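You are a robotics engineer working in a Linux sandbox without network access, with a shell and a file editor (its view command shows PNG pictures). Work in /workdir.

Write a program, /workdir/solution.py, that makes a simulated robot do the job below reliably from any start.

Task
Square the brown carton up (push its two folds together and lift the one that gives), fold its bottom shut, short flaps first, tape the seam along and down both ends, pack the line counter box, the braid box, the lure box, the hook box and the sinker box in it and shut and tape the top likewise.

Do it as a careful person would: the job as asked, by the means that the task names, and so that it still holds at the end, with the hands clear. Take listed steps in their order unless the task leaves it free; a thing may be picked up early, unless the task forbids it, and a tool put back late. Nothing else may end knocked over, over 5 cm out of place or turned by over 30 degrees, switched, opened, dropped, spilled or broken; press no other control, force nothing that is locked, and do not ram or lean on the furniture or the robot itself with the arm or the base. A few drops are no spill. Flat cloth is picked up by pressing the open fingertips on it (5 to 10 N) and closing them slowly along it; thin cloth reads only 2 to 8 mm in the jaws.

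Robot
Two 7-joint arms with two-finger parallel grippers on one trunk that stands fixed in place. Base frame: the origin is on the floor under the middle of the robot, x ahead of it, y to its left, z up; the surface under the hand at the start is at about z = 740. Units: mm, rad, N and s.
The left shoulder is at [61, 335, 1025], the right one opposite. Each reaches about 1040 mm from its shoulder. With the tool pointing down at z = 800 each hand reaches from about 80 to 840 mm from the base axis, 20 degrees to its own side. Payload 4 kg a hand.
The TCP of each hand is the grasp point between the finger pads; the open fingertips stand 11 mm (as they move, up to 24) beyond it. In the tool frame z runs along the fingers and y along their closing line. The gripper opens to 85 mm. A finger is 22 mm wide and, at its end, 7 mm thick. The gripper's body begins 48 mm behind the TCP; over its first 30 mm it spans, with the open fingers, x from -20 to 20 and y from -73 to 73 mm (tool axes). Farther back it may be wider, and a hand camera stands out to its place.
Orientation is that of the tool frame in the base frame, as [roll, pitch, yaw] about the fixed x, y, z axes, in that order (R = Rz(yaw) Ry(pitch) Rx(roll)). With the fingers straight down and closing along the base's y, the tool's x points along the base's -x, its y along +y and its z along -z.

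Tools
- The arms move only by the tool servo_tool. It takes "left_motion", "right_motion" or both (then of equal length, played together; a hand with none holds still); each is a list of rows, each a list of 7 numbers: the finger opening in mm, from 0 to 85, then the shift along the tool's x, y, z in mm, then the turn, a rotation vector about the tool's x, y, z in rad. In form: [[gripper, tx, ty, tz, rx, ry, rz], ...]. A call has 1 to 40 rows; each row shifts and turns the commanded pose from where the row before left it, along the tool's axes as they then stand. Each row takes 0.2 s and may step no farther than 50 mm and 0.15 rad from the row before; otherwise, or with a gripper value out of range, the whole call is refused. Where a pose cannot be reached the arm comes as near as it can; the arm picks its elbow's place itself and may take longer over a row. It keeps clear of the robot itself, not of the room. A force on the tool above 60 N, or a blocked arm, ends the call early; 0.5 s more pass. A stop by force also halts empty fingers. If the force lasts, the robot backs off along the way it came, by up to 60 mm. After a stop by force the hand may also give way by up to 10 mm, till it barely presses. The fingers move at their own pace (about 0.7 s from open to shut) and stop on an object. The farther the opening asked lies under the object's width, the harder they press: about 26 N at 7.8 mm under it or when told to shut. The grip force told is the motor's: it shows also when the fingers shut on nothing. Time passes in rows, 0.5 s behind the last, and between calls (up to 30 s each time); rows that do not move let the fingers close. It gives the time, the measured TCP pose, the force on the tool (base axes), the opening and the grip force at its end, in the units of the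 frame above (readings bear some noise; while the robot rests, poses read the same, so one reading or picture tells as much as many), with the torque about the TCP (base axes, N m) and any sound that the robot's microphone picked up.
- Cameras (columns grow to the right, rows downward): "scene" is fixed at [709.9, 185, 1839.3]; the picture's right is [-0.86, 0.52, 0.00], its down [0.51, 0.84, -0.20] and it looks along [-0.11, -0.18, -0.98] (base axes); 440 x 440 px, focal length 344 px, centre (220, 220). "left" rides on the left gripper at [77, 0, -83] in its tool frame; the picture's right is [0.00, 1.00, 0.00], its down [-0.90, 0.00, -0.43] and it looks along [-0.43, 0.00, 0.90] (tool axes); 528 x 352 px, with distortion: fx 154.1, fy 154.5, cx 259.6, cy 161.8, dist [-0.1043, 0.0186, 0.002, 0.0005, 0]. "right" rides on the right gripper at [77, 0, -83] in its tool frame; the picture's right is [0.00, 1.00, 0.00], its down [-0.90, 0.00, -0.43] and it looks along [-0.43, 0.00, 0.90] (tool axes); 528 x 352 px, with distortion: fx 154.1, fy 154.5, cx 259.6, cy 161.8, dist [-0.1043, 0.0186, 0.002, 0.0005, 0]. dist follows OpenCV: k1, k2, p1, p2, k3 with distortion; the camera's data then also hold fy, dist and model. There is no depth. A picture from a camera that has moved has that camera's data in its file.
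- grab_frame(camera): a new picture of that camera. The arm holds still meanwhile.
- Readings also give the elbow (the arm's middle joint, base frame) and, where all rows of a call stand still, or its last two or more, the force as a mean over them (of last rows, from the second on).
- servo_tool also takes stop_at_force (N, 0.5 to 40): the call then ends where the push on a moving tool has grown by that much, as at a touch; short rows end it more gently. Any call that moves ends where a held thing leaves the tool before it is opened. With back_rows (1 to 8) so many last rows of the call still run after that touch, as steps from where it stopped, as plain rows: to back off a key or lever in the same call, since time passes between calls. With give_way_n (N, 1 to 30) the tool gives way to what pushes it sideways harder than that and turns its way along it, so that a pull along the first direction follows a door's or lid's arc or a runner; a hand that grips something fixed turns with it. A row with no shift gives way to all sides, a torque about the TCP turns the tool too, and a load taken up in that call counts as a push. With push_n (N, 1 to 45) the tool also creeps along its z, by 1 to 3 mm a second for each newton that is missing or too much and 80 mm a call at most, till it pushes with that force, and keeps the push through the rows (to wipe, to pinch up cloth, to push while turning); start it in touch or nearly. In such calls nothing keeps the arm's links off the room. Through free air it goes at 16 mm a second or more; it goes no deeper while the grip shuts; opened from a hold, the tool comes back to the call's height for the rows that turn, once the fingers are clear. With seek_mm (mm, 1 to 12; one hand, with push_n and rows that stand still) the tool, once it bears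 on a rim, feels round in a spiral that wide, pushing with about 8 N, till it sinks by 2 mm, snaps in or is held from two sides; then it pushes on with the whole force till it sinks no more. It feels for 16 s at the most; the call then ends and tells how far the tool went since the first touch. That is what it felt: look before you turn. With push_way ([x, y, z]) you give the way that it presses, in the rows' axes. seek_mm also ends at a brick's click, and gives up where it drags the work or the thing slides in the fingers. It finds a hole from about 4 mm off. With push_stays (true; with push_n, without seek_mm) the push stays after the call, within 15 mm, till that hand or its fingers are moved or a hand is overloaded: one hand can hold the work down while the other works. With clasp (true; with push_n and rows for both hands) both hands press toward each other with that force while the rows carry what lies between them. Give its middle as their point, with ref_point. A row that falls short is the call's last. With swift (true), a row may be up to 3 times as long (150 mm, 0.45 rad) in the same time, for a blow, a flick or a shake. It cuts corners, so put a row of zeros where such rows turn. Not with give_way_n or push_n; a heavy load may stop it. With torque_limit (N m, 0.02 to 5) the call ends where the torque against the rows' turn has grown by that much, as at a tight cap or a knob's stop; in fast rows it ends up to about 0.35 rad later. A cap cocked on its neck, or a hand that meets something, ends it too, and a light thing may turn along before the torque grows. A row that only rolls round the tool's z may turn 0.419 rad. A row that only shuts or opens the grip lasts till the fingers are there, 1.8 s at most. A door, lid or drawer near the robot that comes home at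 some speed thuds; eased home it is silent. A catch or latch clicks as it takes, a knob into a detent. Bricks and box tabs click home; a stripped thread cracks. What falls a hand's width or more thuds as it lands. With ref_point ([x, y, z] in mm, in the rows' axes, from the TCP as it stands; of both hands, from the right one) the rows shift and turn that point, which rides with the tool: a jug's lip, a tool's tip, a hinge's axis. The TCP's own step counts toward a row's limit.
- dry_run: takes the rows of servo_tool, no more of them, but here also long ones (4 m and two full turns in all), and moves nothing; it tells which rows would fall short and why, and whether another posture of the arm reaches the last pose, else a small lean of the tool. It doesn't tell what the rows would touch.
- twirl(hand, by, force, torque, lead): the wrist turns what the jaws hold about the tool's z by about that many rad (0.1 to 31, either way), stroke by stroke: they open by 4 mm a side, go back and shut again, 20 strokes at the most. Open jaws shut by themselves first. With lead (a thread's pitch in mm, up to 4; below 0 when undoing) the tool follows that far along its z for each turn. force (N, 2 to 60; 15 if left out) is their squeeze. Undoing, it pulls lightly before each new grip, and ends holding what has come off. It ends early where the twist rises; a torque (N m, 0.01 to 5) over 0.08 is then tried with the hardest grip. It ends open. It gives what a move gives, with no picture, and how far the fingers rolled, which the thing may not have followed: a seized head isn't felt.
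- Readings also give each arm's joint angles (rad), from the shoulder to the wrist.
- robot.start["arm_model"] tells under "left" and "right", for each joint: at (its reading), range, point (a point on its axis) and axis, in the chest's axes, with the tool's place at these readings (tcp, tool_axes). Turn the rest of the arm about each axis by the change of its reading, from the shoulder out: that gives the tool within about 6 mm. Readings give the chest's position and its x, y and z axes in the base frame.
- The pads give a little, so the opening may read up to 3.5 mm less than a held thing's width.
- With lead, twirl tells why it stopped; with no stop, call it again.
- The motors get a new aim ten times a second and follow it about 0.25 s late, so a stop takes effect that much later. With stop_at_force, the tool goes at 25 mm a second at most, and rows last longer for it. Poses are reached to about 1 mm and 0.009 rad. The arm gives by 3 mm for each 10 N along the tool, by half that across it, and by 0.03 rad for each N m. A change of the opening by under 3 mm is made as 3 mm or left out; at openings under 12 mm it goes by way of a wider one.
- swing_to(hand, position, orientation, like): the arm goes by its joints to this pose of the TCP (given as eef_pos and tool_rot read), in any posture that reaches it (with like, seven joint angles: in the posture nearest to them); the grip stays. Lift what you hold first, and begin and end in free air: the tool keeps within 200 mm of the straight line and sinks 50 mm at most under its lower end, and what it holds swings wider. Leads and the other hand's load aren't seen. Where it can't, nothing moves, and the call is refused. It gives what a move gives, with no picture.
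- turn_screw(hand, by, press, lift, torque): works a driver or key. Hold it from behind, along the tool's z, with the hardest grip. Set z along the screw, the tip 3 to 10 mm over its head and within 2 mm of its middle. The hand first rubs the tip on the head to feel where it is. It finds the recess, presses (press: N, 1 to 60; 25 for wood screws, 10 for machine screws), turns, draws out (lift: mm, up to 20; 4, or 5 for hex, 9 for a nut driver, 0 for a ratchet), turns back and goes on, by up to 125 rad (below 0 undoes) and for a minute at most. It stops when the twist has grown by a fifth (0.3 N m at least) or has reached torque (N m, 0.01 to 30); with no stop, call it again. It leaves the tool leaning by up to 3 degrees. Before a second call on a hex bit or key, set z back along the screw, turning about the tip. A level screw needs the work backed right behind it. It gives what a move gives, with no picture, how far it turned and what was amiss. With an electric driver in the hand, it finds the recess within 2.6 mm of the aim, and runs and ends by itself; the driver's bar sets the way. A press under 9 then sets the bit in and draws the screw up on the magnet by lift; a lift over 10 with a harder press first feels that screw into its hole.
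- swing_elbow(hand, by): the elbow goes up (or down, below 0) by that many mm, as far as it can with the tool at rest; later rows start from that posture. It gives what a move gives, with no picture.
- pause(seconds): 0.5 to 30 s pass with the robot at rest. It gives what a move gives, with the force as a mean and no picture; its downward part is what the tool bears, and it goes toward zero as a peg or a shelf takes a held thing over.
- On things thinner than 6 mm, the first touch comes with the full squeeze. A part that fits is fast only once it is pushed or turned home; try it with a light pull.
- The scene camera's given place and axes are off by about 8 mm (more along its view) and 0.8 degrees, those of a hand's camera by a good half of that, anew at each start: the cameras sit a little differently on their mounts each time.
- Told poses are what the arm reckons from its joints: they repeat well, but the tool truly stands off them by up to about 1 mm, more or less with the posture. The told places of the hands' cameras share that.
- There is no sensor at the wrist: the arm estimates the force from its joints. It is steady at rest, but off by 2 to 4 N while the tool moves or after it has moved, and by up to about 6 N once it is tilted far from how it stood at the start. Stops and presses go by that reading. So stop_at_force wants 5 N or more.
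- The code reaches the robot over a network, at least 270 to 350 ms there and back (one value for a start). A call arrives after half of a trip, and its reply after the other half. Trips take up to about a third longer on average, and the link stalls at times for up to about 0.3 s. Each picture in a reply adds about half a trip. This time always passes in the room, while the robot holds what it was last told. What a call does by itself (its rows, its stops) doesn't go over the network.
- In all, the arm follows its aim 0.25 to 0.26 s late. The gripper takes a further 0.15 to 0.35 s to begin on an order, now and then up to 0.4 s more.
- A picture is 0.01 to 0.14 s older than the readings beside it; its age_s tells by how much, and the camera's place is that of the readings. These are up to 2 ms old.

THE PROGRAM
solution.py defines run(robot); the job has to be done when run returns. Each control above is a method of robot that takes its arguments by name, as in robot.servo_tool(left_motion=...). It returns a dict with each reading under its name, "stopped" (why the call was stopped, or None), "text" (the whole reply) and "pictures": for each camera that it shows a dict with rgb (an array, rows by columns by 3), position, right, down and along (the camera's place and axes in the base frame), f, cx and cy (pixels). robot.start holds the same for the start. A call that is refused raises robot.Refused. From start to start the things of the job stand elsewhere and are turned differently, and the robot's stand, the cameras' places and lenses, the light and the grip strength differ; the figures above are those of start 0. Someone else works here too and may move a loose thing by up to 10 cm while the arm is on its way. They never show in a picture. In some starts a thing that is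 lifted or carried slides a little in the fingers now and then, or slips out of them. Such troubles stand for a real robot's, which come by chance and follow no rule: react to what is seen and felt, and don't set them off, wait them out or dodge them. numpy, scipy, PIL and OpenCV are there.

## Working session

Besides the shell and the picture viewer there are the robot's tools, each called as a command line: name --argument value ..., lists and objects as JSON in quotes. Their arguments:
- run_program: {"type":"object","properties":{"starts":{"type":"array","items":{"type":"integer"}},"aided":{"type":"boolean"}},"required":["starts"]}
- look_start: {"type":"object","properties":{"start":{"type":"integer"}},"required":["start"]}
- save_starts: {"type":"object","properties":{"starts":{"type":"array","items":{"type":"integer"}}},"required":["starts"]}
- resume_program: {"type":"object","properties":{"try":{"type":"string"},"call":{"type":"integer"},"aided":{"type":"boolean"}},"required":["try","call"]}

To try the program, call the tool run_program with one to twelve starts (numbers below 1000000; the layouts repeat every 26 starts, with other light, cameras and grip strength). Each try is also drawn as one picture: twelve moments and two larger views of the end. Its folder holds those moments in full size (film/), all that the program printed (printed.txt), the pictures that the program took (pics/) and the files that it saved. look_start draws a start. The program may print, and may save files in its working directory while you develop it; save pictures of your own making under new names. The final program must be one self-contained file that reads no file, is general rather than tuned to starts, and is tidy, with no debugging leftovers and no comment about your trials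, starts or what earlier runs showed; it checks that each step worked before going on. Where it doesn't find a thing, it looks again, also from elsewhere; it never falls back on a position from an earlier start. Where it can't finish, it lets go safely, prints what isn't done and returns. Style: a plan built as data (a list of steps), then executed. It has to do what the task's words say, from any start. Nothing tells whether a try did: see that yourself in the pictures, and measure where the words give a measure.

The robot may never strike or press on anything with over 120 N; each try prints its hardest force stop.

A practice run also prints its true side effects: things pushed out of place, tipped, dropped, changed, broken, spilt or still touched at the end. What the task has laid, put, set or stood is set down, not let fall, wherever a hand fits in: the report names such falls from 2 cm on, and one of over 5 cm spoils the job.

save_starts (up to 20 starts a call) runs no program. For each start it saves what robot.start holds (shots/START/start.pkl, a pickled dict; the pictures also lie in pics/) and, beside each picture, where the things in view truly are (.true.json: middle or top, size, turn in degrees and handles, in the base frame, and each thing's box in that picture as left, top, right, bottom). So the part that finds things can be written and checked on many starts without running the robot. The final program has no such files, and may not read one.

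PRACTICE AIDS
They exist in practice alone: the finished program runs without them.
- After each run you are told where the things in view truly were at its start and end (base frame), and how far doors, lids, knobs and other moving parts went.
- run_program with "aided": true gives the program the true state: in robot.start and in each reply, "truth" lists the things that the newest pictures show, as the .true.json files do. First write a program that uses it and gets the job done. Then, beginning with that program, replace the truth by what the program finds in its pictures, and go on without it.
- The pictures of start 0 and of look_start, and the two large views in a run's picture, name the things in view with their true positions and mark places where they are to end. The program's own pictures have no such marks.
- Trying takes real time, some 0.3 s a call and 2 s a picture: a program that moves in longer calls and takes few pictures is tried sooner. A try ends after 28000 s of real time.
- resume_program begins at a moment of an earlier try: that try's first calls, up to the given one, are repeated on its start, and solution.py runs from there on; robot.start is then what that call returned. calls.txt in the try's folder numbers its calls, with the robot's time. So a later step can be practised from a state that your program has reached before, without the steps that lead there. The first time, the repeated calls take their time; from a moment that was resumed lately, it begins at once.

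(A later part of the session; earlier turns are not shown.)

```bash
cd /workdir && cat src/70_shut.py
```

```text
# ---------------------------------------------------------------- folding the flaps
# Poses are in the standing carton's frame: x along the seam to the robot's left, y towards the robot.

def on_flap(out, folded, along_flap):
    """A place on the outer face of the flap on this side, and that face's normal."""
    hinge = 112 * out + 47 * Z if abs(out[0]) > 0.5 else 77 * out + 51 * Z
    normal = cos(folded) * out + sin(folded) * Z
    return hinge + along_flap * (cos(folded) * Z - sin(folded) * out) + 2 * normal, normal


def short_finger(hand, folded, off=0):
    out, lean = SIDE[hand] * X, np.interp(folded, (0, 90, 135), (40, 25, 15))
    place, normal = on_flap(out, folded, 60)
    return hand_on(place + off * normal, normal, frame(-sin(lean) * out - cos(lean) * Z, out))


def near_flap_finger(folded, off=0):
    """The right hand bears on the flap's edge at first: a level push would slide the light carton away."""
    R = turn(Y, -25) @ turn(X, -25) @ frame(-Z, -Y)
    if folded < 60:
        return hand_at(on_flap(Y, folded, Carton.FLAP)[0] - 55 * X, R, (0, 0, tip(0) + off))
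    place, normal = on_flap(Y, folded, 64)
    return hand_on(place + off * normal - 55 * X, normal, R)


def far_flap_finger(folded, off=0, lean=0):
    place, normal = on_flap(-Y, folded, 60)
    return hand_on(place + off * normal - 10 * X, normal, turn(X, -lean) @ frame(-sin(35) * X - cos(35) * Z, X))


def on_short_flaps(off, lean):
    """The open left hand by the far wall, with a fingertip on each short flap."""
    return hand_at(vec(0, -45, 30), turn(X, -lean) @ turn(Y, 6) @ frame(-Z, -Y), (0, 0, tip(85) + off))


def bar(x, z, y):
    """The shut right hand, nearly level, with its fingers across the seam."""
    return hand_at(vec(x, y, z), frame(-cos(14) * Y - sin(14) * Z, Z), (-11, 0, 24))


def closing_works():
    return [('left', [short_finger('left', 0, 20), short_finger('left', 60), on_short_flaps(112, 10),
                      raised(far_flap_finger(0, 15, 10), 30), gun_at(-160, 0, 88) @ GUN_GRASP, gun_at(160, 0, 50) @ GUN_GRASP]),
            ('right', [short_finger('right', 0, 20), short_finger('right', 120), near_flap_finger(0, 15),
                       near_flap_finger(90), bar(40, 120, -40), bar(-60, 75, 110)])]


def farthest_fold(job, side, blocks):
    """How far a short flap can be bent into the carton before it meets these blocks."""
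    x, _, z = apply(inverse(job.carton.middle()), outline(blocks, 25)).T
    inward, down = 112 - side * x, 43 - z
    return np.min(90 + np.degrees(np.arctan2(down, inward)), where=np.hypot(inward, down) < Carton.FLAP + 3, initial=135)


def fold_short_flaps(job):
    """Bend both short flaps well past the level, so that they spring back to near it."""
    arms, carton = job.arms, job.carton
    arms.opening.update(left=0, right=0)
    W = job.see_carton()
    overbent = {hand: farthest_fold(job, SIDE[hand], job.contents()) for hand in HANDS}
    for _ in range(2 * TRIES):
        first = {'left': carton.flaps[0], 'right': carton.flaps[2]}
        if sin(carton.flaps[::2]).mean() > 0.9:
            return

        def stroke(hand):
            return [W @ short_finger(hand, folded) for folded in np.linspace(first[hand], overbent[hand], 12)]

        job.bring_both({hand: [W @ short_finger(hand, first[hand], 25)] + stroke(hand) for hand in HANDS})
        before, W = W, job.see_carton()
        if max(apart(before, W)) > 12:
            continue
        arms.move(**{hand: stroke(hand) for hand in HANDS}, speed=40)
        arms.wait(20)
        arms.move(**{hand: [W @ short_finger(hand, folded, 3) for folded in (overbent[hand] - 12, 95, 80)]
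                     + [W @ raised(short_finger(hand, 70, 3), 85)] for hand in HANDS}, speed=60)
        carton.flaps[::2] = 78
        W = job.see_carton({7: (-8, 96), 9: (-8, 96)})
    raise Trouble('the short flaps do not stay down')


def fold_long_flaps(job):
    """Fold both long flaps and keep them shut for a while, so that they stay half shut.

    The short flaps stand up a little and would bar the first long one, so the left hand holds them down meanwhile.
    """
    arms, carton = job.arms, job.carton
    W = job.see_carton()
    for _ in range(2 * TRIES):
        near, far = carton.flaps[1::2]
        if min(near, far) > 46:
            return
        lean = job.least_lean('left', lambda lean: [W @ on_short_flaps(112, lean)], (0, 4, 7, 10))
        hold = far < 20

        def near_stroke():
            return [W @ near_flap_finger(folded) for folded in np.linspace(near, 97, 12)]

        arms.opening.update(left=85, right=0)
        if hold:
            arms.travel('left', [W @ on_short_flaps(off, lean) for off in (112, 0)])
        arms.travel('right', [W @ near_flap_finger(near, 25)] + near_stroke())
        before, W = W, job.see_carton()
        if max(apart(before, W)) > 12:
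            continue
        if hold:
            gap = pose(Carton.FLAP * (sin(carton.flaps[2]) - sin(carton.flaps[0])) / 2 * X)
            arms.move(left=[W @ gap @ on_short_flaps(off, lean) for off in (70, 45)] + [W @ on_short_flaps(0, lean)],
                      speed=50, rest=1)
        arms.move(right=near_stroke(), speed=30, rest=1)
        if hold:
            arms.move(left=W @ on_short_flaps(112, lean))
        carton.flaps[:3] = 90
        W = job.see_carton({8: (-8, 92)})
        if carton.flaps[1] < 70:
            arms.move(right=raised(arms.aim['right'], 100))
            carton.flaps[1] = 30
            W = job.see_carton({8: (-8, 92)}, HANDS)
            continue
        lean = job.least_lean('left', lambda lean: [W @ raised(far_flap_finger(0, 15, lean), 30)], (0, 5, 10, 15))
        stroke = [W @ far_flap_finger(far, 12, lean)] + [W @ far_flap_finger(a, 0, lean) for a in np.linspace(far, 93, 9)]
        arms.opening['left'] = 0
        arms.travel('left', [raised(stroke[0], 40)] + stroke)
        arms.move(right=raised(arms.aim['right'], -7), speed=20)      # pins the carton to the table
        arms.move(left=stroke, speed=30)
        arms.wait(45)
        arms.move(left=[W @ far_flap_finger(a, 3, lean) for a in (80, 65, 50, 38)] + [W @ raised(far_flap_finger(38, 3, lean), 50)],
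                  right=[W @ near_flap_finger(a, 5) for a in (80, 65, 50, 38)] + [W @ near_flap_finger(38, 50)], speed=50)
        carton.flaps[:] = 87, 50, 87, 50
        W = job.see_carton({8: (-8, 92), 10: (-8, 92)})
    raise Trouble('the long flaps do not fold')


# ---------------------------------------------------------------- the tape gun

GUN_GRASP = pose((-95, -30, 5), frame(vec(sin(52), 0, -cos(52)), Z))
ROLL_GRASP = upright(0, 0, 0, -70) @ pose(42 * Y, frame(-Y, X))
HANDLE_END = vec(-178, -30, 6)


def end_pinch(G, askew=0, pitch=25):
    """The left hand round the very end of the gun's handle, pointing along it and down by the pitch."""
    return G @ pose(HANDLE_END, turn(Z, askew) @ frame(vec(cos(pitch), 0, -sin(pitch)), Z))


def shove_gun(job, plan):
    """Slide the gun on the table by the end of its handle.

    From the gun's pose, plan gives how far to swivel it about its roll and how far then to pull it.
    """
    arms = job.arms
    arms.opening['left'] = 60
    for _ in range(TRIES):
        G = job.gun.place()
        swivel, pull = plan(G)
        turned = G @ upright(0, 0, 0, swivel)
        goal = turned @ pose((-pull, 0, 0))
        pitch = job.least_lean('left', lambda pitch: [end_pinch(G, swivel, pitch), end_pinch(goal, 0, pitch)], (49, 41, 33, 25), 12)
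        arc = [end_pinch(G @ upright(0, 0, 0, a), swivel - a, pitch) for a in np.linspace(0, swivel, 5)]
        pulled = end_pinch(goal, 0, pitch)
        if job.approach('left', job.gun, [arc[0] @ pose((12, 0, -65))] + arc + [pulled, pulled @ pose((12, 0, -65))]) < 6:
            break
    else:
        raise Trouble('the tape gun does not lie still')
    arms.move(left=arc[0], speed=60)
    arms.opening['left'] = 42
    arms.move(left=arc, speed=25)
    arms.grip(left=0)
    if arms.width('left') > 15:
        arms.go(left=pulled, speed=40, rest=1)
        job.gun.put(goal)
    arms.grip(left=60)
    arms.move(left=arms.aim['left'] @ pose((12, 0, -65)), speed=60)
    job.see(job.gun, ['left'])


def draw_gun_near(job):
    """Swivel and pull the gun no farther than it takes for the left hand to reach round its handle."""
    chain = job.arms.chain['left']

    def plan(G):
        turned = (yaw_of(G) - yaw_of(job.gun_home) + 180) % 360 - 180
        least = next((a for a in range(0, 30, 2) if chain.spare_reach(end_pinch(G, a)) > 5), 30)
        ways = [(a, pull) for a in range(least, int(max(least, 21 - turned)) + 1) for pull in range(0, 200, 5)]
        return max(ways, key=lambda way: 9 * min(10, chain.spare_reach(
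            G @ upright(0, 0, 0, way[0]) @ pose((-way[1], 0, 0)) @ GUN_GRASP)) - way[0] - way[1])

    for _ in range(TRIES):
        if chain.spare_reach(job.gun.place() @ GUN_GRASP) > 3:
            return
        shove_gun(job, plan)
    if chain.spare_reach(job.gun.place() @ GUN_GRASP) < 0:
        raise Trouble('the tape gun is out of reach')


def push_gun_home(job):
    def plan(G):
        return 0, -apply(inverse(G), job.gun_home[:3, 3])[0]

    for _ in range(TRIES):
        if abs(plan(job.gun.place())[1]) < 22:
            return
        shove_gun(job, plan)
    raise Trouble('the tape gun is not back in its place')


def gun_at(x, z, pitch):
    """The gun with its roller's axle at (x, z) over the seam and its handle raised by this angle."""
    nose, back = -cos(pitch) * X - sin(pitch) * Z, cos(pitch) * Z - sin(pitch) * X
    return pose((x, 0, z), np.column_stack([nose, back, Y])) @ pose(-Gun.ROLLER)


def way_up(grasp):
    """The gun's way off the table: first nearer, for the stretched arm can hardly lift it."""
    back = -grasp[:3, 2] * (1, 1, 0) / sin(52)
    return [pose(nearer * back + height * Z) @ grasp for nearer, height in ((3, 8), (60, 22), (100, 150))]


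def lift_gun(job, hold, guard, later=()):
    """Lift the gun by this hold on its handle; False if it was not where it had been seen or the jaws did not get it."""
    arms, gun = job.arms, job.gun
    grasp = gun.place() @ hold
    arms.opening['left'] = 60
    off = job.approach('left', gun, [backed(grasp, 110), grasp, *way_up(grasp)], later)
    grasp = gun.place() @ hold
    if off > 15 or arms.chain['left'].spare_reach(grasp) < 0:
        return False
    arms.move(left=backed(grasp, 55))
    if arms.go(left=grasp, speed=60, rest=1, guard=guard):
        arms.grip(left=0)
        if abs(arms.width('left') - np.abs(hold[:3, 1]) @ (0, 22, 32)) < 3.5:
            if job.gun_rest is None:
                job.gun_rest = gun.place()
            gun.hold(arms.pose('left') @ inverse(hold))
            job.pick('left', gun)
            arms.move(left=way_up(grasp), speed=45)
            return True
        arms.grip(left=60)
    arms.move(left=backed(grasp, 110))
    return False


def take_gun(job, way):
    """Take the gun by its handle and bring it to the start of a way.  If it slides in the fingers, it is taken anew."""
    for attempt in range(2 * TRIES):
        draw_gun_near(job)
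        if lift_gun(job, GUN_GRASP, None, way):
            job.arms.travel('left', way)
            slide = job.slide('left')
            if np.abs(slide).max() < 8 if slide is not None else attempt > 0:
                return
            lay_gun_down(job)
    raise Trouble('the tape gun cannot be taken')


def held_properly(job):
    return max(apart(inverse(job.grasp['left']), GUN_GRASP)) < 1


def lay_gun_down(job):
    arms = job.arms
    rest = job.gun_rest @ inverse(job.grasp['left'])
    arms.travel('left', [*way_up(rest)[::-1], rest])
    rest = job.gun_rest @ inverse(job.present_grasp('left'))
    arms.move(left=way_up(rest)[1::-1], speed=60)
    arms.go(left=raised(rest, -1), speed=25, rest=1, guard=12)
    job.let_go('left', 60, job.gun_rest)
    arms.move(left=backed(arms.aim['left'], 110))
    job.see(job.gun, ['left'])


def hold_from_above(job):
    """The best hold for the left hand on the handle of the fallen gun."""
    gun = job.gun
    G, up = gun.place(), turn(X, -90 * gun.attitude) @ Z
    around = job.things(gun) + job.room()[1:] + gun.bulk()[1:]

    def room(hold):
        path = [backed(G @ hold, 110), G @ hold, *way_up(G @ hold)]
        free = min(distances(apply(M, hand_points(60)), around).min() for M in (path[1], backed(path[1], 40)))
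        return bool(job.arms.postures('left', path)), min(free, job.arms.chain['left'].spare_reach(*path), 3)

    return max((pose(vec(x, -30, 0) + 5 * up, frame(sin(lean) * X - cos(lean) * up, np.sign(lean) * (X + up)))
                for lean in (52, 40, 25, 10, -5, -20) for x in (-95, -115)), key=room)


def regrip_paths(job):
    """Paths on which the left hand brings the gun, the right one rolls it over and the left one takes it back."""
    arms, around = job.arms, job.obstacles()
    rolled = np.degrees(np.arctan2(*(arms.aim['left'] @ job.grasp['left'])[2, 1:3])) % 360
    down, best = way_up(job.gun_rest @ GUN_GRASP)[::-1], (-0.8, None)
    for yaw, pitch, x, y, turned in itertools.product((-70, -90, -110, -50), (-30, 0, 25), (600, 680, 520), (-50, 30, -120),
                                                      (rolled, rolled - 360)):
        G = pose((x, y, 1150), turn(Z, yaw) @ turn(Y, pitch) @ turn(X, rolled))
        rolling = [G @ ROLL_GRASP @ upright(0, 0, 0, angle) for angle in np.linspace(0, turned, 5)]
        brought, taken = G @ inverse(job.grasp['left']), rolling[-1] @ inverse(ROLL_GRASP) @ GUN_GRASP
        paths = [brought, backed(brought, 150)], [backed(rolling[0], 90), *rolling, backed(rolling[-1], 90)], [backed(taken, 150), taken, *down]
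        track = arms.chain['left'].follow([arms.aim['left'], *paths[0]], arms.joints('left'))
        mark = -1 if track is None else min(0, arms.chain['left'].ease(track[-3:], around) - 0.12)
        for hand, path in (('right', paths[1]), ('left', paths[2])):
            if mark > best[0]:
                mark += min(0, (arms.postures(hand, path, taken=around) or [(-1,)])[0][0] - 0.12)
        best = max(best, (mark, paths), key=lambda entry: entry[0])
    if best[1] is None:
        raise NoWay('the hands find no way to meet at the tape gun')
    return best[1]


def pass_gun(job, hand, path, grasp):
    """Let this hand take the gun out of the other one."""
    arms, giver, G = job.arms, OTHER[hand], path[1] @ inverse(grasp)
    arms.opening[hand] = 85
    arms.travel(hand, path)
    arms.move(**{hand: path[1]}, speed=25, rest=1, guard=15)
    arms.grip(**{hand: 0})
    if arms.width(hand) < 19:
        raise Trouble('the %s hand does not get the tape gun' % hand)
    job.let_go(giver, 85, G)
    job.gun.hold(arms.pose(hand) @ inverse(grasp))
    job.pick(hand, job.gun)
    arms.move(**{giver: backed(arms.aim[giver], 90 if giver == 'right' else 150)}, speed=25, guard=15)


def regrip_gun(job):
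    """Change any hold of the left hand on the gun for the proper grasp."""
    bringing, rolling, taking = regrip_paths(job)
    job.arms.travel('left', bringing)
    pass_gun(job, 'right', rolling, ROLL_GRASP)
    job.arms.move(right=rolling[2:-1], spin=25)
    pass_gun(job, 'left', taking, GUN_GRASP)
    job.park('right')


@contextlib.contextmanager
def minding_the_gun(job):
    """End some work where the gun slips out of the hand, and take note of its fall."""
    try:
        yield
    except Lost:
        for hand in list(job.held):
            job.let_go(hand, 60, job.under(hand, Gun.HEIGHT))
        job.gun.fallen = True


def restore_gun(job):
    """If the gun has fallen, pick it up as it lies and lay it back where it lay."""
    gun = job.gun
    for _ in range(2 * TRIES):
        if gun.fallen:
            job.park('right')
            job.see(gun, HANDS)
            gun.fallen = False
        if job.gun_rest is None or (np.array(apart(gun.place(), job.gun_rest)) < (20, 6)).all():
            return
        if gun.attitude == 0:
            draw_gun_near(job)
        with minding_the_gun(job):
            gun.fallen = not lift_gun(job, hold_from_above(job), 15)
            if not gun.fallen:
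                if not held_properly(job):
                    regrip_gun(job)
                lay_gun_down(job)
    raise Trouble('the tape gun cannot be put back')


# Where the roller's axle is aimed (x, z) and the handle's pitch.  The aim lies a little inside the carton,
# and the springs of arm and grip turn that into the roller's pressure.
UP_THE_NEAR_END = [(-135, -5, 88), (-115, -5, 88), (-115, 48, 88), (-118, 62, 88), (-113, 70, 88), (-99, 69, 88),
                   (-88, 61, 88), (-70, 60, 88)]
ALONG_THE_SEAM = [(0, 59, 65), (80, 59, 40)]
DOWN_THE_FAR_END = [(110, 60, 35), (119, 59, 33), (123, 54, 31), (121, 45, 30), (113, 42, 30), (113, 0, 30),
                    (115, 0, 40)]
CUTTING = [(115, 0, pitch) for pitch in (47, 52, 56, 60)]
AWAY = [(140, 0, 56), (170, 40, 56)]


def hold_flaps(job):
    """Press the long flaps down with the right hand, its fingertips just past the far flap's edge."""
    arms, carton = job.arms, job.carton
    arms.opening['right'] = 0
    for _ in range(TRIES):
        W = job.see_carton({8: (30, 92), 10: (30, 92)}, ['left'])
        y = max(on_flap(-Y, carton.flaps[3], Carton.FLAP)[0][1] - 6, -27)
        above, pressing = W @ bar(40, 75 + Carton.FLAP * cos(min(carton.flaps[1::2])), y), W @ bar(40, 44, y)
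        arms.travel('right', [above, pressing, W @ bar(40, 75, 110), W @ bar(-60, 75, 110), W @ bar(-60, 45, -2)],
                    others=[W @ gun_at(x, z, 88) @ GUN_GRASP for x, z in ((-165, 30), (-115, -5), (-70, 60))])
        arms.move(right=pressing, speed=40, rest=1)
        carton.flaps[:] = 88
        W = job.see_carton({10: (30, 92)})
        if carton.flaps[3] > 80:
            return W
        arms.move(right=above, speed=60)
    raise Trouble('the flaps cannot be held shut')


def run_tape(job):
    """With the gun in hand, lay one strip up the near end, along the seam and down the far end, and cut it."""
    arms, W = job.arms, job.see_carton()

    def roll(stations, speed=30):
        arms.move(left=[W @ gun_at(*station) @ GUN_GRASP for station in stations], speed=speed, rest=1)

    roll(UP_THE_NEAR_END)
    arms.move(right=[raised(arms.aim['right'], 25), W @ bar(40, 75, 110)])
    roll(ALONG_THE_SEAM, 45)
    arms.move(right=[W @ bar(-60, 75, 110), W @ bar(-60, 70, -2)])
    arms.move(right=W @ bar(-60, 44, -2), speed=20, rest=1)
    W = job.see_carton()
    roll(DOWN_THE_FAR_END)
    for station in CUTTING:
        roll([station])
        if arms.heard('snap'):
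            break
    roll(AWAY, 60)


def tape_shows(view, W, strip, beside):
    """How much the colour along a strip on the carton differs from that on both sides of it."""
    colours = [np.log(np.median(sample(view.rgb, view.pixels(apply(W, strip + k * beside))), axis=0) + 10)
               for k in (0, -1, 1)]
    return min(np.linalg.norm(colours[0] - other) for other in colours[1:])


def taped(job):
    """Whether tape is seen down both ends and along the seam."""
    W = job.carton.middle()
    for hand in HANDS:
        eyes = [vec(SIDE[hand] * (300 - k / 2), 30 + k, 190 + k / 2) for k in (0, 40, 80, 120)]
        job.arms.travel(hand, [job.arms.roomy(hand, [W @ camera_at(eye, vec(SIDE[hand] * 100, 0, 20)) for eye in eyes])])
    W, marks = job.see_carton(), []
    for hand, view in zip(HANDS, job.take(*HANDS)):
        down = np.array([(SIDE[hand] * 114, y, z) for y in range(-12, 13, 4) for z in range(12, 26, 3)])
        top = np.array([(SIDE[hand] * x, y, 54) for y in (-15, -10, 10, 15) for x in range(10, 80, 8)])
        marks += [tape_shows(view, W, strip, 48 * Y) for strip in (down, top)]
    return min(marks) > 0.05


def tape_seam(job):
    arms = job.arms
    restore_gun(job)
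    for _ in range(TRIES):
        W = hold_flaps(job)
        way = [W @ gun_at(*station) @ GUN_GRASP
               for station in [(-165, 30, 88)] + UP_THE_NEAR_END + ALONG_THE_SEAM + DOWN_THE_FAR_END + CUTTING + AWAY]
        with minding_the_gun(job):
            take_gun(job, way)
            run_tape(job)
            lay_gun_down(job)
        arms.move(right=[raised(arms.aim['right'], 30), W @ bar(0, 130, 100)])
        restore_gun(job)
        if taped(job):
            return
    raise Trouble('the tape does not show all along')


# ---------------------------------------------------------------- turning the carton over

def clasp(hand, rolled, off, lifted):
    """The open hand with its fingertips at an end wall, while the carton is rolled about its seam."""
    end, pitch = SIDE[hand] * X, 30 - rolled * 65 / 180
    return raised(pose(rotation=turn(X, rolled)) @ hand_on((114 + off) * end, end, frame(-cos(pitch) * end - sin(pitch) * Z, -Z), 85), lifted)


def clasping_works(rolled):
    """With the carton turned a little to the left, as folding its long flaps tends to leave it."""
    return [(hand, [upright(0, 0, 0, 5 * (rolled == 0)) @ clasp(hand, rolled, *place) for place in ((40, 15), (0, 85))])
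            for hand in HANDS]


def turn_over(job):
    """Clasp the carton by its ends, roll it half a turn and set it down on its taped bottom."""
    arms, carton = job.arms, job.carton
    if carton.state[2] < ON_LEGS - 30:
        return
    packing = [('left', [pose((x, 15, 180), turn(X, 7) @ DOWN) for x in (-26, 40)]),
               ('right', [pose((-48, -20, 180), turn(X, -16) @ DOWN)])]
    goal = job.best_spot(ON_BOTTOM + 1, packing + closing_works() + clasping_works(180), 40)
    arms.opening.update(left=85, right=85)
    W = carton.middle()
    for _ in range(TRIES):
        W = upright(*W[:3, 3], yaw_of(W))
        high = raised(goal, W[2, 3] - goal[2, 3])

        def roll(hand, nearer):
            return [between(W, high, a / 180) @ pose(nearer * sin(a) * Y) @ clasp(hand, a, -4, 85) for a in range(0, 181, 15)]

        nearer = max(job.least_lean(hand, lambda nearer: roll(hand, nearer), (0, 25, 50, 75), 15) for hand in HANDS)
        ways = {hand: roll(hand, nearer) + [goal @ clasp(hand, 180, -4, 20)] for hand in HANDS}
        job.bring_both({hand: [W @ clasp(hand, 0, 40, 15), W @ clasp(hand, 0, 0, 0)] + ways[hand] for hand in HANDS})
        before, W = W, job.see_carton()
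        if max(apart(before, W)) < 8:
            break
    arms.move(**{hand: W @ clasp(hand, 0, 8, 0) for hand in HANDS}, speed=80)
    arms.move(**{hand: W @ clasp(hand, 0, -4, 0) for hand in HANDS}, speed=15, rest=1)
    arms.move(**{hand: W @ clasp(hand, 0, -4, 40) for hand in HANDS}, speed=60)
    arms.move(**ways, speed=80, spin=28)
    arms.move(**{hand: goal @ clasp(hand, 180, -4, 0) for hand in HANDS}, speed=25, rest=2)
    arms.move(**{hand: [goal @ clasp(hand, 180, 15, 0), goal @ clasp(hand, 180, 40, 70)] for hand in HANDS}, speed=80)
    carton.put(raised(goal, -1))
    carton.state[6:] = [180 - carton.angle] + [0] * 4 + [90] * 4
    job.see_carton(hands=HANDS)
```

```bash
cd /workdir && cat src/30_things.py src/50_job.py src/90_plan.py
```

```text
# ---------------------------------------------------------------- the things of the job

class Thing:
    """A shape whose state begins with x, y, z, yaw and two tilts, all taken from its anchor."""
    paint = None              # hue, how far it may differ, and the least vividness and brightness
    label = 0.0               # how far white speaks for it
    colour_weights = (0.4, -0.25)   # of its colour on it and beside it, against its edges
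    breadth = 16              # of a patch of its colour
    farthest = 1300           # from the robot's axis
    turns = range(0, 180, 12)  # yaws worth trying
    attitudes = 1             # in how many ways it can come to lie after a fall

    def __init__(self, name, state, spread):
        self.name, self.state, self.spread = name, vec(*state), vec(*spread)
        self.anchor, self.attitude, self.fallen = np.eye(4), 0, False

    def place(self):
        x, y, z, yaw, *tilt = self.state[:6]
        return self.anchor @ upright(x, y, z, yaw) @ pose(rotation=from_rotvec(np.radians([*tilt, 0])))

    def put(self, M):
        """Take it to stand level at this pose."""
        self.anchor, self.state[:6] = np.eye(4), (*M[:3, 3], yaw_of(M), 0, 0)

    def hold(self, M):
        """Take it to be held at this pose."""
        self.anchor, self.state[:6] = M, 0

    def bulk(self):
        return self.blocks()

    def screens(self):
        """Blocks that hide its own edges."""
        return self.blocks()

    def lines(self):
        """Segments that show on it, besides the edges of its blocks."""
        return np.empty((0, 2, 3))


class Box(Thing):
    label, farthest, attitudes = 0.7, 830, 3

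    def __init__(self, name, measures, paint):
        super().__init__(name, (0,) * 6, (20, 20, 0, 20, 0, 0))
        self.measures, self.paint = vec(*measures), paint
        self.lie(0, TABLE)

    def lie(self, attitude, base):
        """Take it to lie flat, on its side or on its end."""
        self.attitude, self.size = attitude, self.measures[[[0, 1, 2], [0, 2, 1], [1, 2, 0]][attitude]]
        self.state[2] = base + self.size[2] / 2

    def blocks(self):
        return [(self.place(), self.size / 2)]

    def lines(self):
        band = np.array([[(end, side, 1) for end in (-1, 1)] for side in (-0.36, 0.36)]) * self.size / 2
        return apply(self.place(), band) if self.attitude == 0 else super().lines()


class Gun(Thing):
    """The tape gun: x runs from the handle to the nose, z along the roll's axle, and the origin is in the roll's middle.

    It belongs on its side, with z up.  Its state gives the place of the handle's middle.
    """
    paint, breadth, turns, attitudes = (4, 10, 0.6, 165), 24, range(0, 360, 6), 4
    ROLLER, HANDLE, HEIGHT = vec(105, -59.5, 0), vec(-125, -30, 0), TABLE + 29
    PLATE = np.array([(x, y, -29) for x, y in ((-75, -45), (-75, 10), (35, 10), (117, -60), (107, -70), (50, -57), (-75, -45))])
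    TAPE = np.array([(41, 35, 24), (114, -52, 24), (114, -67, 24), (114, -67, -24)])
    LIES = [(0, 0, 29), (90, 6, 18), (180, 4, 21), (270, 22, 35)]      # rolled by, nose raised by, height

    def __init__(self):
        super().__init__('tape gun', (0, 0, self.HEIGHT, 0, 0, 0), (20, 20, 0, 20, 0, 0))

    def lie(self, attitude, base):
        self.attitude, self.state[2] = attitude, base + self.LIES[attitude][2]

    def place(self):
        rolled, nose, _ = self.LIES[self.attitude]
        return super().place() @ pose(rotation=turn(Y, -nose) @ turn(X, rolled)) @ pose(-self.HANDLE)

    def put(self, M):
        self.attitude = 0
        super().put(M @ pose(self.HANDLE))

    def hold(self, M):
        self.attitude = 0
        super().hold(M @ pose(self.HANDLE))

    def blocks(self):
        return [block(self.place(), (-188, -62), (-41, -19), (-16, 16))]

    def bulk(self):
        M = self.place()
        return self.blocks() + [block(M, (-54, 54), (-54, 54), (-29, 26)), block(M, (-62, 118), (-72, -20), (-29, 28)),
                                block(M, (-75, -54), (-45, 10), (-29, -26))]

    def screens(self):
        M = self.place()
        roll = [block(M @ upright(0, 0, 0, angle), (-52, 52), (-14, 14), (-24, 24)) for angle in range(0, 180, 30)]
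        plate = [block(M, (-73, 35), (-45, 8), (-29, -26)), block(M, (35, 75), (-54, -25), (-29, -26))]
        return self.blocks() + (roll + plate) * (self.attitude % 2)

    def lines(self):
        def circle(radius, z, first=0, last=360):
            return np.array([(radius * cos(a), radius * sin(a), z) for a in range(first, last + 1, 15)])

        if self.attitude == 0:
            curves = [circle(37, 24), circle(54, 24)]
        elif self.attitude == 2:
            curves = [circle(37, -24, 15, 165), circle(54, -24, 15, 165), self.PLATE]
        else:
            curves = [circle(37, 24), circle(54, 24), circle(54, -24, 15, 165), self.PLATE, self.TAPE]
        return apply(self.place(), np.concatenate([np.stack([points[:-1], points[1:]], axis=1) for points in curves]))


class Carton(Thing):
    """The carton: x runs along its long walls and z along its tube.

    After the pose its state holds the angle between the walls, then how far the flaps at +x, +y, -x and -y
    are folded, first the four towards +z.  While it lies, the pose is that of the middle of the flat sheet:
    a point that stays in the lower long wall.
    """
    paint, breadth, turns = (36, 4, 0.55, 40), 80, range(-45, 135, 4)
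    colour_weights = (0, -0.1)
    BOARD, FLAP = 4, 76
    LENGTH, WIDTH = 220, 150
    HINGE = (47, 51)          # height of the short and the long flaps' hinges over the middle

    def __init__(self):
        super().__init__('carton', (0, 0, TABLE + 4, 0, 0, 0, 2) + (0,) * 8, (20, 20, 0, 20) + (0,) * 11)
        self.lying = True

    @property
    def angle(self):
        return self.state[6]

    @property
    def flaps(self):
        return self.state[7:11]

    def any_shape(self):
        """The ranges of the angles that may change."""
        return {6: (2, 100)} if self.lying else dict.fromkeys(range(7, 11), (-8, 92))

    def middle(self):
        if not self.lying:
            return self.place()
        return self.place() @ pose(self.WIDTH / 2 * vec(1 - cos(self.angle), 0, sin(self.angle)), turn(X, -90))

    def blocks(self):
        K, across = self.middle(), vec(cos(self.angle), sin(self.angle), 0)
        parts = []
        for side in range(4):
            sign, long = (1 if side < 2 else -1), side % 2
            along, out = (X, Y) if long else (across, np.cross(across, Z))
            half = (self.WIDTH, self.LENGTH)[long] / 2
            centre = sign * (self.WIDTH / 2 * across if long else self.LENGTH / 2 * X)
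            wall = K @ pose(centre + sign * out * self.BOARD / 2, frame(Z, sign * out))
            parts.append((wall, vec(self.BOARD / 2, half, self.HINGE[long])))
            for up, folded in ((1, self.state[7 + side]), (-1, self.state[11 + side])):
                hinge = wall @ pose(up * self.HINGE[long] * Z, turn(Y, -up * folded))
                parts.append((hinge @ pose(up * self.FLAP / 2 * Z), vec(self.BOARD / 2, half - 2.5, self.FLAP / 2)))
        return parts

    def bulk(self):
        """With its inside filled while it stands, so that no part of a hand reaches over a wall unnoticed."""
        top, bottom = self.HINGE[0] + self.FLAP * cos(self.state[7:].reshape(2, 4).max(axis=1))
        return self.blocks() + ([] if self.lying else [block(self.middle(), (-109, 109), (-73, 73), (-bottom, top))])

    def shaft(self):
        """The open carton as a shaft in solid ground, for nothing on a hand can pass outside its flaps."""
        sides = [part for number, part in enumerate(self.blocks()) if number % 3 < 2]
        return self.blocks() + [(M @ pose(70 * X), half + (70, 100, 0)) for M, half in sides]


# ---------------------------------------------------------------- what is known while the job goes on

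BOXES = {'line counter box': ((85, 52, 40), (27, 7, 0.8, 150)),
         'braid box': ((75, 52, 36), (120, 45, 0.25, 70)),
         'lure box': ((110, 38, 28), (217, 25, 0.4, 110)),
         'hook box': ((66, 38, 24), (4, 11, 0.5, 175)),
         'sinker box': ((60, 44, 28), (54, 10, 0.6, 150))}
ON_LEGS, ON_BOTTOM = TABLE + 126, TABLE + 52      # height of the carton's middle
TABLE_TOP = block(np.eye(4), (150, 1500), (-900, 900), (0, TABLE))
OVERHEAD = block(np.eye(4), (-500, 1500), (-900, 900), (1560, 2500))
TRIES = 3


class Job:
    def __init__(self, robot):
        self.robot = robot
        self.mounts = {camera: np.zeros(6) for camera in MOUNT_SPREAD}
        self.casts = {camera: colour_cast(robot.start['pictures'][camera]) for camera in MOUNT_SPREAD}
        self.carton, self.gun = Carton(), Gun()
        self.boxes = {name: Box(name, *looks) for name, looks in BOXES.items()}
        self.packed, self.held = [], {}
        self.grasp, self.first_glimpse = {}, {}      # a grasp is a held thing's pose in the tool frame
        self.edge = self.leaflet = self.box_places = self.gun_home = self.gun_rest = None
        self.arms = Arms(robot, self.obstacles)

    def things(self, *but):
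        """Blocks of the things that are in no hand."""
        return [part for thing in (self.carton, self.gun, *self.boxes.values())
                if thing not in but and thing not in self.held.values() for part in thing.bulk()]

    def obstacles(self):
        if self.gun_home is None:
            return [(raised(TABLE_TOP[0], 150), TABLE_TOP[1]), OVERHEAD]
        return self.room() + self.things()

    def room(self):
        """The table, the overhead camera's space, the sloping leaflet, the wall and the clutter beyond the gun."""
        return [TABLE_TOP, OVERHEAD, block(self.leaflet @ pose(rotation=turn(X, 36)), (0, 700), (0, 300), (-200, 0)),
                block(self.leaflet, (-900, 1200), (260, 500), (0, 1200)),
                block(self.gun_home, (-200, 600), (100, 700), (-30, 60))]

    def contents(self, *but):
        return [part for box in self.packed if box not in but for part in box.blocks()]

    def take(self, *cameras, gain=1):
        """New views; a gain brightens them, for things in the shade."""
        arms = self.arms.body('left') + self.arms.body('right')
        pictures = {camera: self.robot.grab_frame(camera=camera)['pictures'][camera] for camera in cameras or MOUNT_SPREAD}
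        return [View(camera, dict(picture, rgb=picture['rgb'] * float(gain)), self.casts[camera], self.mounts, arms)
                for camera, picture in pictures.items()]

    def stand_by(self, target, nearer=0, hands=HANDS):
        """Hands to where their cameras look at a place from either side."""
        for hand in hands:
            eyes = [target + (-130 - nearer - k, (300 - nearer) * SIDE[hand], 330 + k / 3) for k in range(0, 250, 60)]
            with contextlib.suppress(NoWay):
                self.arms.travel(hand, [self.arms.roomy(hand, [camera_at(eye, target) for eye in eyes])])

    def park(self, hand):
        """A hand out of the other's way, with its camera still on the carton."""
        self.arms.travel(hand, [camera_at(vec(360, 40 + 490 * SIDE[hand], 1130), vec(600, 90, TABLE))])

    def bring_both(self, paths):
        """Bring both hands to the starts of their paths.  If the left arm bars the way, the right one goes first."""
        try:
            self.arms.travel('left', paths['left'], others=paths['right'])
            self.arms.travel('right', paths['right'])
        except NoWay:
            self.park('left')
            self.arms.travel('right', paths['right'], others=paths['left'])
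            self.arms.travel('left', paths['left'])

    def sight_carton(self, views, unknown):
        """Fit the carton to pictures; unknown gives the range of each angle that may have changed much."""
        carton, others = self.carton, self.things(self.carton, *self.packed)
        carton.spread[4:] = [0, 0, 5 * (carton.angle > 5 or 6 in unknown)] + [0] * 8 if carton.lying else \
            [0.5, 0.5, 3] + [8] * 4 + [2 * (carton.state[11] < 45)] * 4
        first, before = carton.state.copy(), carton.middle()
        grids = [(18, 6, range(-6, 7, 3)), (120, 8, range(-32, 33, 4))]
        for attempt in range(5 if unknown else 3):
            carton.state = first.copy()
            if attempt < 2:
                search(carton, views, *grids[attempt], others)
            else:
                carton.state[list(unknown)] = [np.linspace(*ends, 7)[2 * attempt - 3] for ends in unknown.values()]
                find(carton, views, others)
            for _ in range(2 * bool(unknown)):
                if not carton.lying:
                    refine([carton], views, others, (4, 2))
                for k, (low, high) in unknown.items():
                    search(carton, views, 18 * carton.lying, 6, np.arange(low, high + 1, 3) - carton.state[k], others, k)
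                search(carton, views, 9, 3, range(-2, 3, 2), others)
            refine([carton], views, others)
            if agreement(carton, views, others)[0] > 0.3:
                for box in self.packed:
                    box.put(carton.middle() @ inverse(before) @ box.place())
                return True
        carton.state = first
        return False

    def see_carton(self, unknown=(), hands=()):
        """Look at the carton; the named hands are free to go and look.  Gives its middle, level."""
        for attempt in range(TRIES):
            self.stand_by(self.carton.middle()[:3, 3], 70 * attempt, hands)
            if self.sight_carton(self.take(), self.carton.any_shape() if attempt else dict(unknown)):
                return upright(*self.carton.middle()[:3, 3], self.carton.state[3])
        raise Trouble('the carton is not to be seen')

    def sight(self, thing, views):
        """Fit a thing on the table to pictures: near its last place, else anywhere."""
        others, first, attitude = self.things(thing, *self.packed), thing.state.copy(), thing.attitude
        if thing.fallen:
            edges, colour = best_attitude(thing, lambda: find(thing, views, others), [TABLE])
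        else:
            search(thing, views, 12, 3, range(-6, 7, 3), others)
            refine([thing], views, others)
            edges, colour = agreement(thing, views, others)
            if edges < 0.5 or colour < 0.15:
                edges, colour = find(thing, views, others)
        if edges < 0.45 or colour < 0.15:
            thing.lie(attitude, TABLE)
            thing.state = first
            return False
        return True

    def see(self, thing, hands):
        """Look at a thing on the table, if need be from elsewhere too."""
        for attempt in range(TRIES + 1):
            if attempt:
                self.stand_by(thing.place()[:3, 3] * (0.8 if thing is self.gun else 1, 1, 1), 70 * (attempt - 1), hands)
            if self.sight(thing, self.take('scene', *hands)):
                return thing.place()
            thing.fallen |= attempt > 0
        raise Trouble('the %s is not to be seen' % thing.name)

    def approach(self, hand, thing, path, later=()):
        """Bring a hand to the start of its path to a thing and look again; gives how far the thing is off its place."""
        before = thing.place()
        self.arms.travel(hand, path, later)
        there = self.arms.aim[hand]
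        off = max(apart(self.see(thing, [hand]), before))
        if self.arms.aim[hand] is not there:      # it had to go and look from elsewhere
            self.arms.travel(hand, path, later)
        return off

    def pick(self, hand, thing):
        """Take note that the jaws have closed on a thing."""
        arms, tool = self.arms, inverse(self.arms.pose(hand))
        self.held[hand], self.grasp[hand], thing.fallen = thing, tool @ thing.place(), False
        arms.load[hand] = [(tool @ M, half) for M, half in thing.bulk()]
        arms.least_width[hand] = (arms.width(hand) + arms.opening[hand]) / 2
        if thing is not self.carton:
            self.first_glimpse[hand] = self.glimpse(hand)

    def glimpse(self, hand):
        """How far off its grasp the hand's camera sees the held thing; None if that is not clear."""
        thing, views, fits = self.held[hand], self.take(hand), []
        usual, thing.spread = thing.spread, vec(8, 3, 6, 1.5, 1.5, 8)
        for slid in (False, True):
            thing.hold(self.arms.pose(hand) @ self.grasp[hand])
            if slid:
                search(thing, views, 36, 3, range(-18, 19, 3), angle=5, across=Z)
            refine([thing], views, reaches=(6, 4, 3, 2, 1.5) if slid else (12, 9, 6, 4, 3, 2, 1.5))
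            fits.append((agreement(thing, views)[0] - 0.05 * slid, thing.state.copy()))
        thing.spread = usual
        edges, state = max(fits, key=lambda fit: fit[0])
        return state if edges > 0.5 else None

    def slide(self, hand):
        """How far the held thing has slid and turned between the jaws since it was taken; None if that is not clear."""
        first, now = self.first_glimpse[hand], self.glimpse(hand)
        return None if first is None or now is None else (now - first) * (1, 0, 1, 0, 0, 1)

    def present_grasp(self, hand):
        thing, slide = self.held[hand], self.slide(hand)
        thing.state[:] = 0 if slide is None else slide
        return inverse(self.arms.pose(hand)) @ thing.place()

    def let_go(self, hand, opening, rests):
        """Open a hand.  What it held is taken to rest at the given pose."""
        self.held.pop(hand).put(rests)
        self.arms.load[hand] = ()
        self.arms.grip(**{hand: opening})

    def under(self, hand, height):
        """Where the thing of a hand would come to lie if it dropped straight down."""
        M = self.arms.pose(hand) @ self.grasp[hand]
        return upright(*M[:2, 3], height, yaw_of(M))

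    def least_lean(self, hand, make, leans, spare=8):
        """The first of these leans at which the poses made with it are all within reach."""
        room = [self.arms.chain[hand].spare_reach(*make(lean)) for lean in leans]
        return leans[int(np.argmax(np.minimum(room, spare)))]

    def best_spot(self, height, works, off_boxes):
        """Where the carton best stands: on the table, off the other things, and in reach for the works.

        Each work is a hand and the poses that it has to take, in the carton's frame.
        """
        loose = outline([part for box in self.boxes.values() if box not in self.packed for part in box.blocks()], 5)
        hand = self.gun.place() @ GUN_GRASP
        arm = np.vstack([np.linspace(hand[:3, 3], wrist(hand), 8), np.linspace(wrist(hand), self.arms.chain['left'].shoulder, 14)])
        places = np.array([(x, y, height) for x in range(440, 760, 10) for y in range(-60, 300, 10)], float)
        best = -np.inf, None
        for yaw in range(75, 111, 5):
            R = turn(Z, yaw)

            def outside(points, half):
                out = np.abs((points - places[:, None]) @ R) - half
                return (np.linalg.norm(np.maximum(out, 0), axis=2) + np.minimum(out.max(axis=2), 0)).min(axis=1)

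            corners = places[:, None] + np.array([(114 * a, 79 * b, 0) for a in (1, -1) for b in (1, -1)]) @ R.T
            rooms = [-apply(inverse(self.edge), corners)[..., 1].max(axis=1) + 5,
                     -apply(inverse(self.leaflet), corners)[..., 1].max(axis=1) - 30,
                     outside(loose, (114, 79, 200)) - off_boxes, outside(arm, (114, 79, 60)) - 55]
            for hand, poses in works:
                wrists = places[:, None] + np.array([wrist(M) for M in poses]) @ R.T
                arms = wrists - self.arms.chain[hand].shoulder
                stretch = np.linalg.norm(arms, axis=2)
                elbow = np.arccos(np.clip((stretch - 78600 / stretch) / 628, -1, 1))
                bend = np.arccos((arms * (np.array([M[:3, 2] for M in poses]) @ R.T)).sum(axis=2) / stretch) - elbow
                crossing = 130 + SIDE[hand] * wrists[..., 1]
                rooms += [2 * np.min([720 - stretch, stretch - 290], axis=(0, 2)), np.min([150 * (1.9 - bend), crossing], axis=(0, 2))]
            marks = sum(np.minimum(room, 25) + 3 * np.minimum(room, 0) for room in rooms)
            marks -= abs(yaw - 90) / 4 + np.linalg.norm(places[:, :2] - (580, 100), axis=1) / 50
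            if marks.max() > best[0]:
                best = marks.max(), pose(places[marks.argmax()], R)
        return best[1]


def find_flat(job, views):
    """Find the flat carton in the scene picture, then in those of the hands, whose nearer cameras tell its place better."""
    carton = job.carton
    for mount in job.mounts.values():
        mount[:] = 0
    find(carton, views[:1])
    seen_from_above = carton.state[:3].copy()
    search(carton, views[1:], 40, 4, range(-4, 5, 2))
    refine([carton], views[1:])
    job.mounts['scene'][:3] = (carton.state[:3] - seen_from_above) @ views[0].told[:3, :3]
    refine([carton], views, reaches=(7, 5, 4, 3, 2), mounts=job.mounts)
    return agreement(carton, views)[0] > 0.4


def look_round(job):
    """Find everything, and from several sides, which also tells how the cameras sit on their mounts."""
    carton, gun, arms = job.carton, job.gun, job.arms
    for attempt in range(TRIES):
        job.stand_by(vec(600, 60, TABLE + 40), 70 * attempt)
        views = job.take()
        if find_flat(job, views):
            break
    else:
        raise Trouble('the flat carton is not to be seen')
    middle, near = apply(carton.place(), [(0, 0, 0), (-230, -60, 0)])
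    sights = {'left': [(vec(640, 330, 1090), vec(1000, 120, TABLE), Z), (middle + (-40, 30, 330), middle, X),
                       (middle + (-100, 20, 280), middle - 30 * X, Y)],
              'right': [(near + (20, -30, 330), near, X), (near + (0, -60, 270), near + 40 * X, -Y)]}
    for hand in HANDS:
        back = arms.aim[hand]
        for place, target, up in sights[hand]:
            arms.travel(hand, [camera_at(place, target, up)])
            views += job.take(hand)
        arms.travel(hand, [back])
    refine([carton], views, reaches=(6, 4, 3, 2, 1.5), mounts=job.mounts)
    found = [carton]
    for thing in (gun, *job.boxes.values()):
        if find(thing, views, [part for other in found for part in other.bulk()])[0] > 0.4:
            found.append(thing)
    for _ in range(2):
        refine(found, views, mounts=job.mounts)
    job.edge = border(views[0], carton, 1, (-280, 450), (60, 330))
    job.leaflet = border(views[0], carton, -1, (-130, 130), (130, 480))
    for thing in (gun, *job.boxes.values()):
        if thing not in found:
            thing.state[:2] = (900, 100) if thing is gun else near[:2]
            job.see(thing, HANDS)
    job.leaflet = job.leaflet @ pose((apply(inverse(job.leaflet), gun.place()[:3, 3])[0] + 130, 0, 0))
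    job.gun_home, job.box_places = gun.place(), [box.place()[:2, 3] for box in job.boxes.values()]


# ---------------------------------------------------------------- the plan

# A box's slot is its x in the carton and its row: -1 is the far one, 1 the near one.
PLAN = [
    ('look round', look_round),
    ('slide the flat carton to a free place', slide_flat),
    ('bring the tape gun within reach', draw_gun_near),
    ('square the carton up', square_up),
    ('stand the carton bottom up', stand_up),
    ('fold the short flaps of the bottom', fold_short_flaps),
    ('fold the long flaps of the bottom', fold_long_flaps),
    ('tape the bottom', tape_seam),
    ('turn the carton over', turn_over),
    ('pack the line counter box', pack, 'line counter box', (-48, -1)),
    ('pack the braid box', pack, 'braid box', (48, -1)),
    ('pack the lure box', pack, 'lure box', (-38, 1)),
    ('pack the hook box', pack, 'hook box', (60, 1)),
    ('pack the sinker box', pack, 'sinker box', (-2, 1)),
    ('fold the short flaps of the top', fold_short_flaps),
    ('fold the long flaps of the top', fold_long_flaps),
    ('tape the top', tape_seam),
    ('push the tape gun back to its place', push_gun_home),
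    ('take the hands away', clear_hands),
]


def withdraw(job):
    """Set down what is held, draw the hands back and see how the carton stands, as far as all that can be done."""
    arms = job.arms
    with contextlib.suppress(Trouble, job.robot.Refused):
        if job.held.get('left') is job.gun and held_properly(job):
            lay_gun_down(job)
    for hand in HANDS:
        with contextlib.suppress(Trouble, job.robot.Refused):
            if hand in job.held:
                arms.go(**{hand: raised(arms.aim[hand], TABLE - arms.aim[hand][2, 3])}, speed=25, guard=8)
        with contextlib.suppress(Trouble, job.robot.Refused):
            if hand in job.held:
                job.held[hand].fallen = True
                job.let_go(hand, min(arms.width(hand) + 10, 85), job.under(hand, job.held[hand].state[2]))
            arms.go(**{hand: backed(arms.aim[hand], 80)}, speed=25, guard=15)
            job.park(hand)
    if job.gun_home is not None:
        with contextlib.suppress(Trouble, job.robot.Refused):
            job.see_carton(job.carton.any_shape(), HANDS)


def carry_out(job, name, step, *details):
    """Do one step of the plan, if need be afresh; False if it cannot be done."""
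    for _ in range(TRIES):
        try:
            step(job, *details)
            return True
        except (Trouble, job.robot.Refused) as trouble:
            print('Could not %s: %s.' % (name, trouble))
            withdraw(job)
    return False


def run(robot):
    job = Job(robot)
    for number, entry in enumerate(PLAN):
        if not carry_out(job, *entry):
            print('Not done: %s.' % '; '.join(name for name, *_ in PLAN[number:]))
            return
    print('The carton is packed and taped.')
```

```bash
cd /workdir && cat src/*.py > lib.py; cat t_gun.py; cat dev/drop3.py; cat res.py; ls runs | tail -30
```

```text
from rv import *
import os,time
from multiprocessing import Pool
if os.environ.get('NOHUB'): Gun.coloured=Thing.coloured
def one(a):
    run,k=a; job,V,l=load(run,k); b=job.gun; t=l['truth']['red tape gun']; b.fallen=False; ok=job.sight(b,V); M=b.place()
    return run,k,b.name,ok,np.r_[((apply(M,Gun.HANDLE)-t['handles'][0])@M[:3,:3])[:2],(yaw_of(M)-t['yaw']+180)%360-180],np.array(agreement(b,V,job.things(b,*job.packed)))*100,len(V)
jobs=[(r,k) for r in sorted(os.listdir('runs')) if r[:3] in sys.argv[1:] and os.path.exists('runs/'+r+'/dev.pkl') for k,l in enumerate(data(r)[0]['looks']) if l['kind']=='thing' and 'gun' in l['name'] and 'red tape gun' in l['truth']]
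with Pool(2) as p: R=p.map(one,jobs)
A=np.array([r[4] for r in R]); m=np.median(A,0); A=np.abs(A-m); print(len(R),m,'median',np.median(A,0),'p90',np.percentile(A,90,0),'marks',np.percentile([r[5] for r in R],(0,5,50),0))
for r in R:
    if not r[3] or np.abs(r[4]-m).max()>4: print(*r)

def gun_truth(gun):
    t=Dev.truth['red tape gun']; c,h=np.array(t['centre']),np.array(t['handles'][0]); best=None
    for att in range(4):
        g=Gun(); g.lie(att,TABLE); g.state[3]=t['yaw']
        g.state[:2]+=(h-apply(g.place(),Gun.HANDLE))[:2]
        e=np.linalg.norm(apply(g.place(),[Gun.HANDLE,(-31.6,-12.9,0)])-[h,c])
        if best is None or e<best[0]: best=e,att,g.state.copy()
    return best,t
_sight2=Job.sight
def sight2(job,thing,views):
    ok=_sight2(job,thing,views)
    if thing is job.gun and (thing.fallen or thing.attitude) and 'red tape gun' in Dev.truth:
        (e,att,state),t=gun_truth(thing); LOG('  gun truth att',att,'fit %.0f'%e,state[:4],t)
        if GUN_OVERRIDE and e<15 and (not ok or att!=thing.attitude or np.abs((state-thing.state)[:2]).max()>9):
            thing.attitude,thing.state,thing.anchor=att,state,np.eye(4); ok=True; LOG('  OVERRIDE')
    return ok
Job.sight=sight2; GUN_OVERRIDE=True

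def drop(job,x,y,z,yaw,pitch,roll):
    M=pose((x,y,z),turn(Z,yaw)@turn(Y,pitch)@turn(X,roll))@GUN_GRASP
    take_gun(job,[raised(M,120),M])
    job.arms.travel('left',[raised(M,120),M]); job.arms.go(left=M,speed=40,rest=2,guard=10)
    job.let_go('left',85,job.under('left',Gun.HEIGHT)); job.gun.fallen=True
    job.arms.move(left=[backed(job.arms.aim['left'],60),raised(backed(M,60),150)])
    job.stand_by(vec(x,y,TABLE)); job.take()
    restore_gun(job)
def extra(job):
    job.park('right')
    for d in DROPS:
        LOG('==== 50 drop',d); drop(job,*d)
# res.py run_folder first [last] [exp]: builds a resume program, prints the call to resume from
import sys,pickle,base64,subprocess
st=pickle.load(open(f'runs/{sys.argv[1]}/dev.pkl','rb'))['states'][int(sys.argv[2])]
open('/tmp/res.py','w').write(f"FIRST,LAST={sys.argv[2]},{sys.argv[3] if len(sys.argv)>3 else 99}\nSTATE={base64.b64encode(pickle.dumps(st))!r}\n")
subprocess.run(['./mk.sh','dev','/tmp/res.py']+sys.argv[4:]); print('resume at call',st['calls'])
067_start117
067_start129
067_start520
067_start522
067_start523
067_start525
067_start531
067_start536
067_start541
067_start544
068_start541
068_start547
068_start549
068_start550
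068_start552
068_start553
068_start554
068_start555
068_start556
068_start558
069_start550
069_start554
069_start560
069_start561
069_start562
069_start563
069_start564
069_start565
069_start566
069_start569
```

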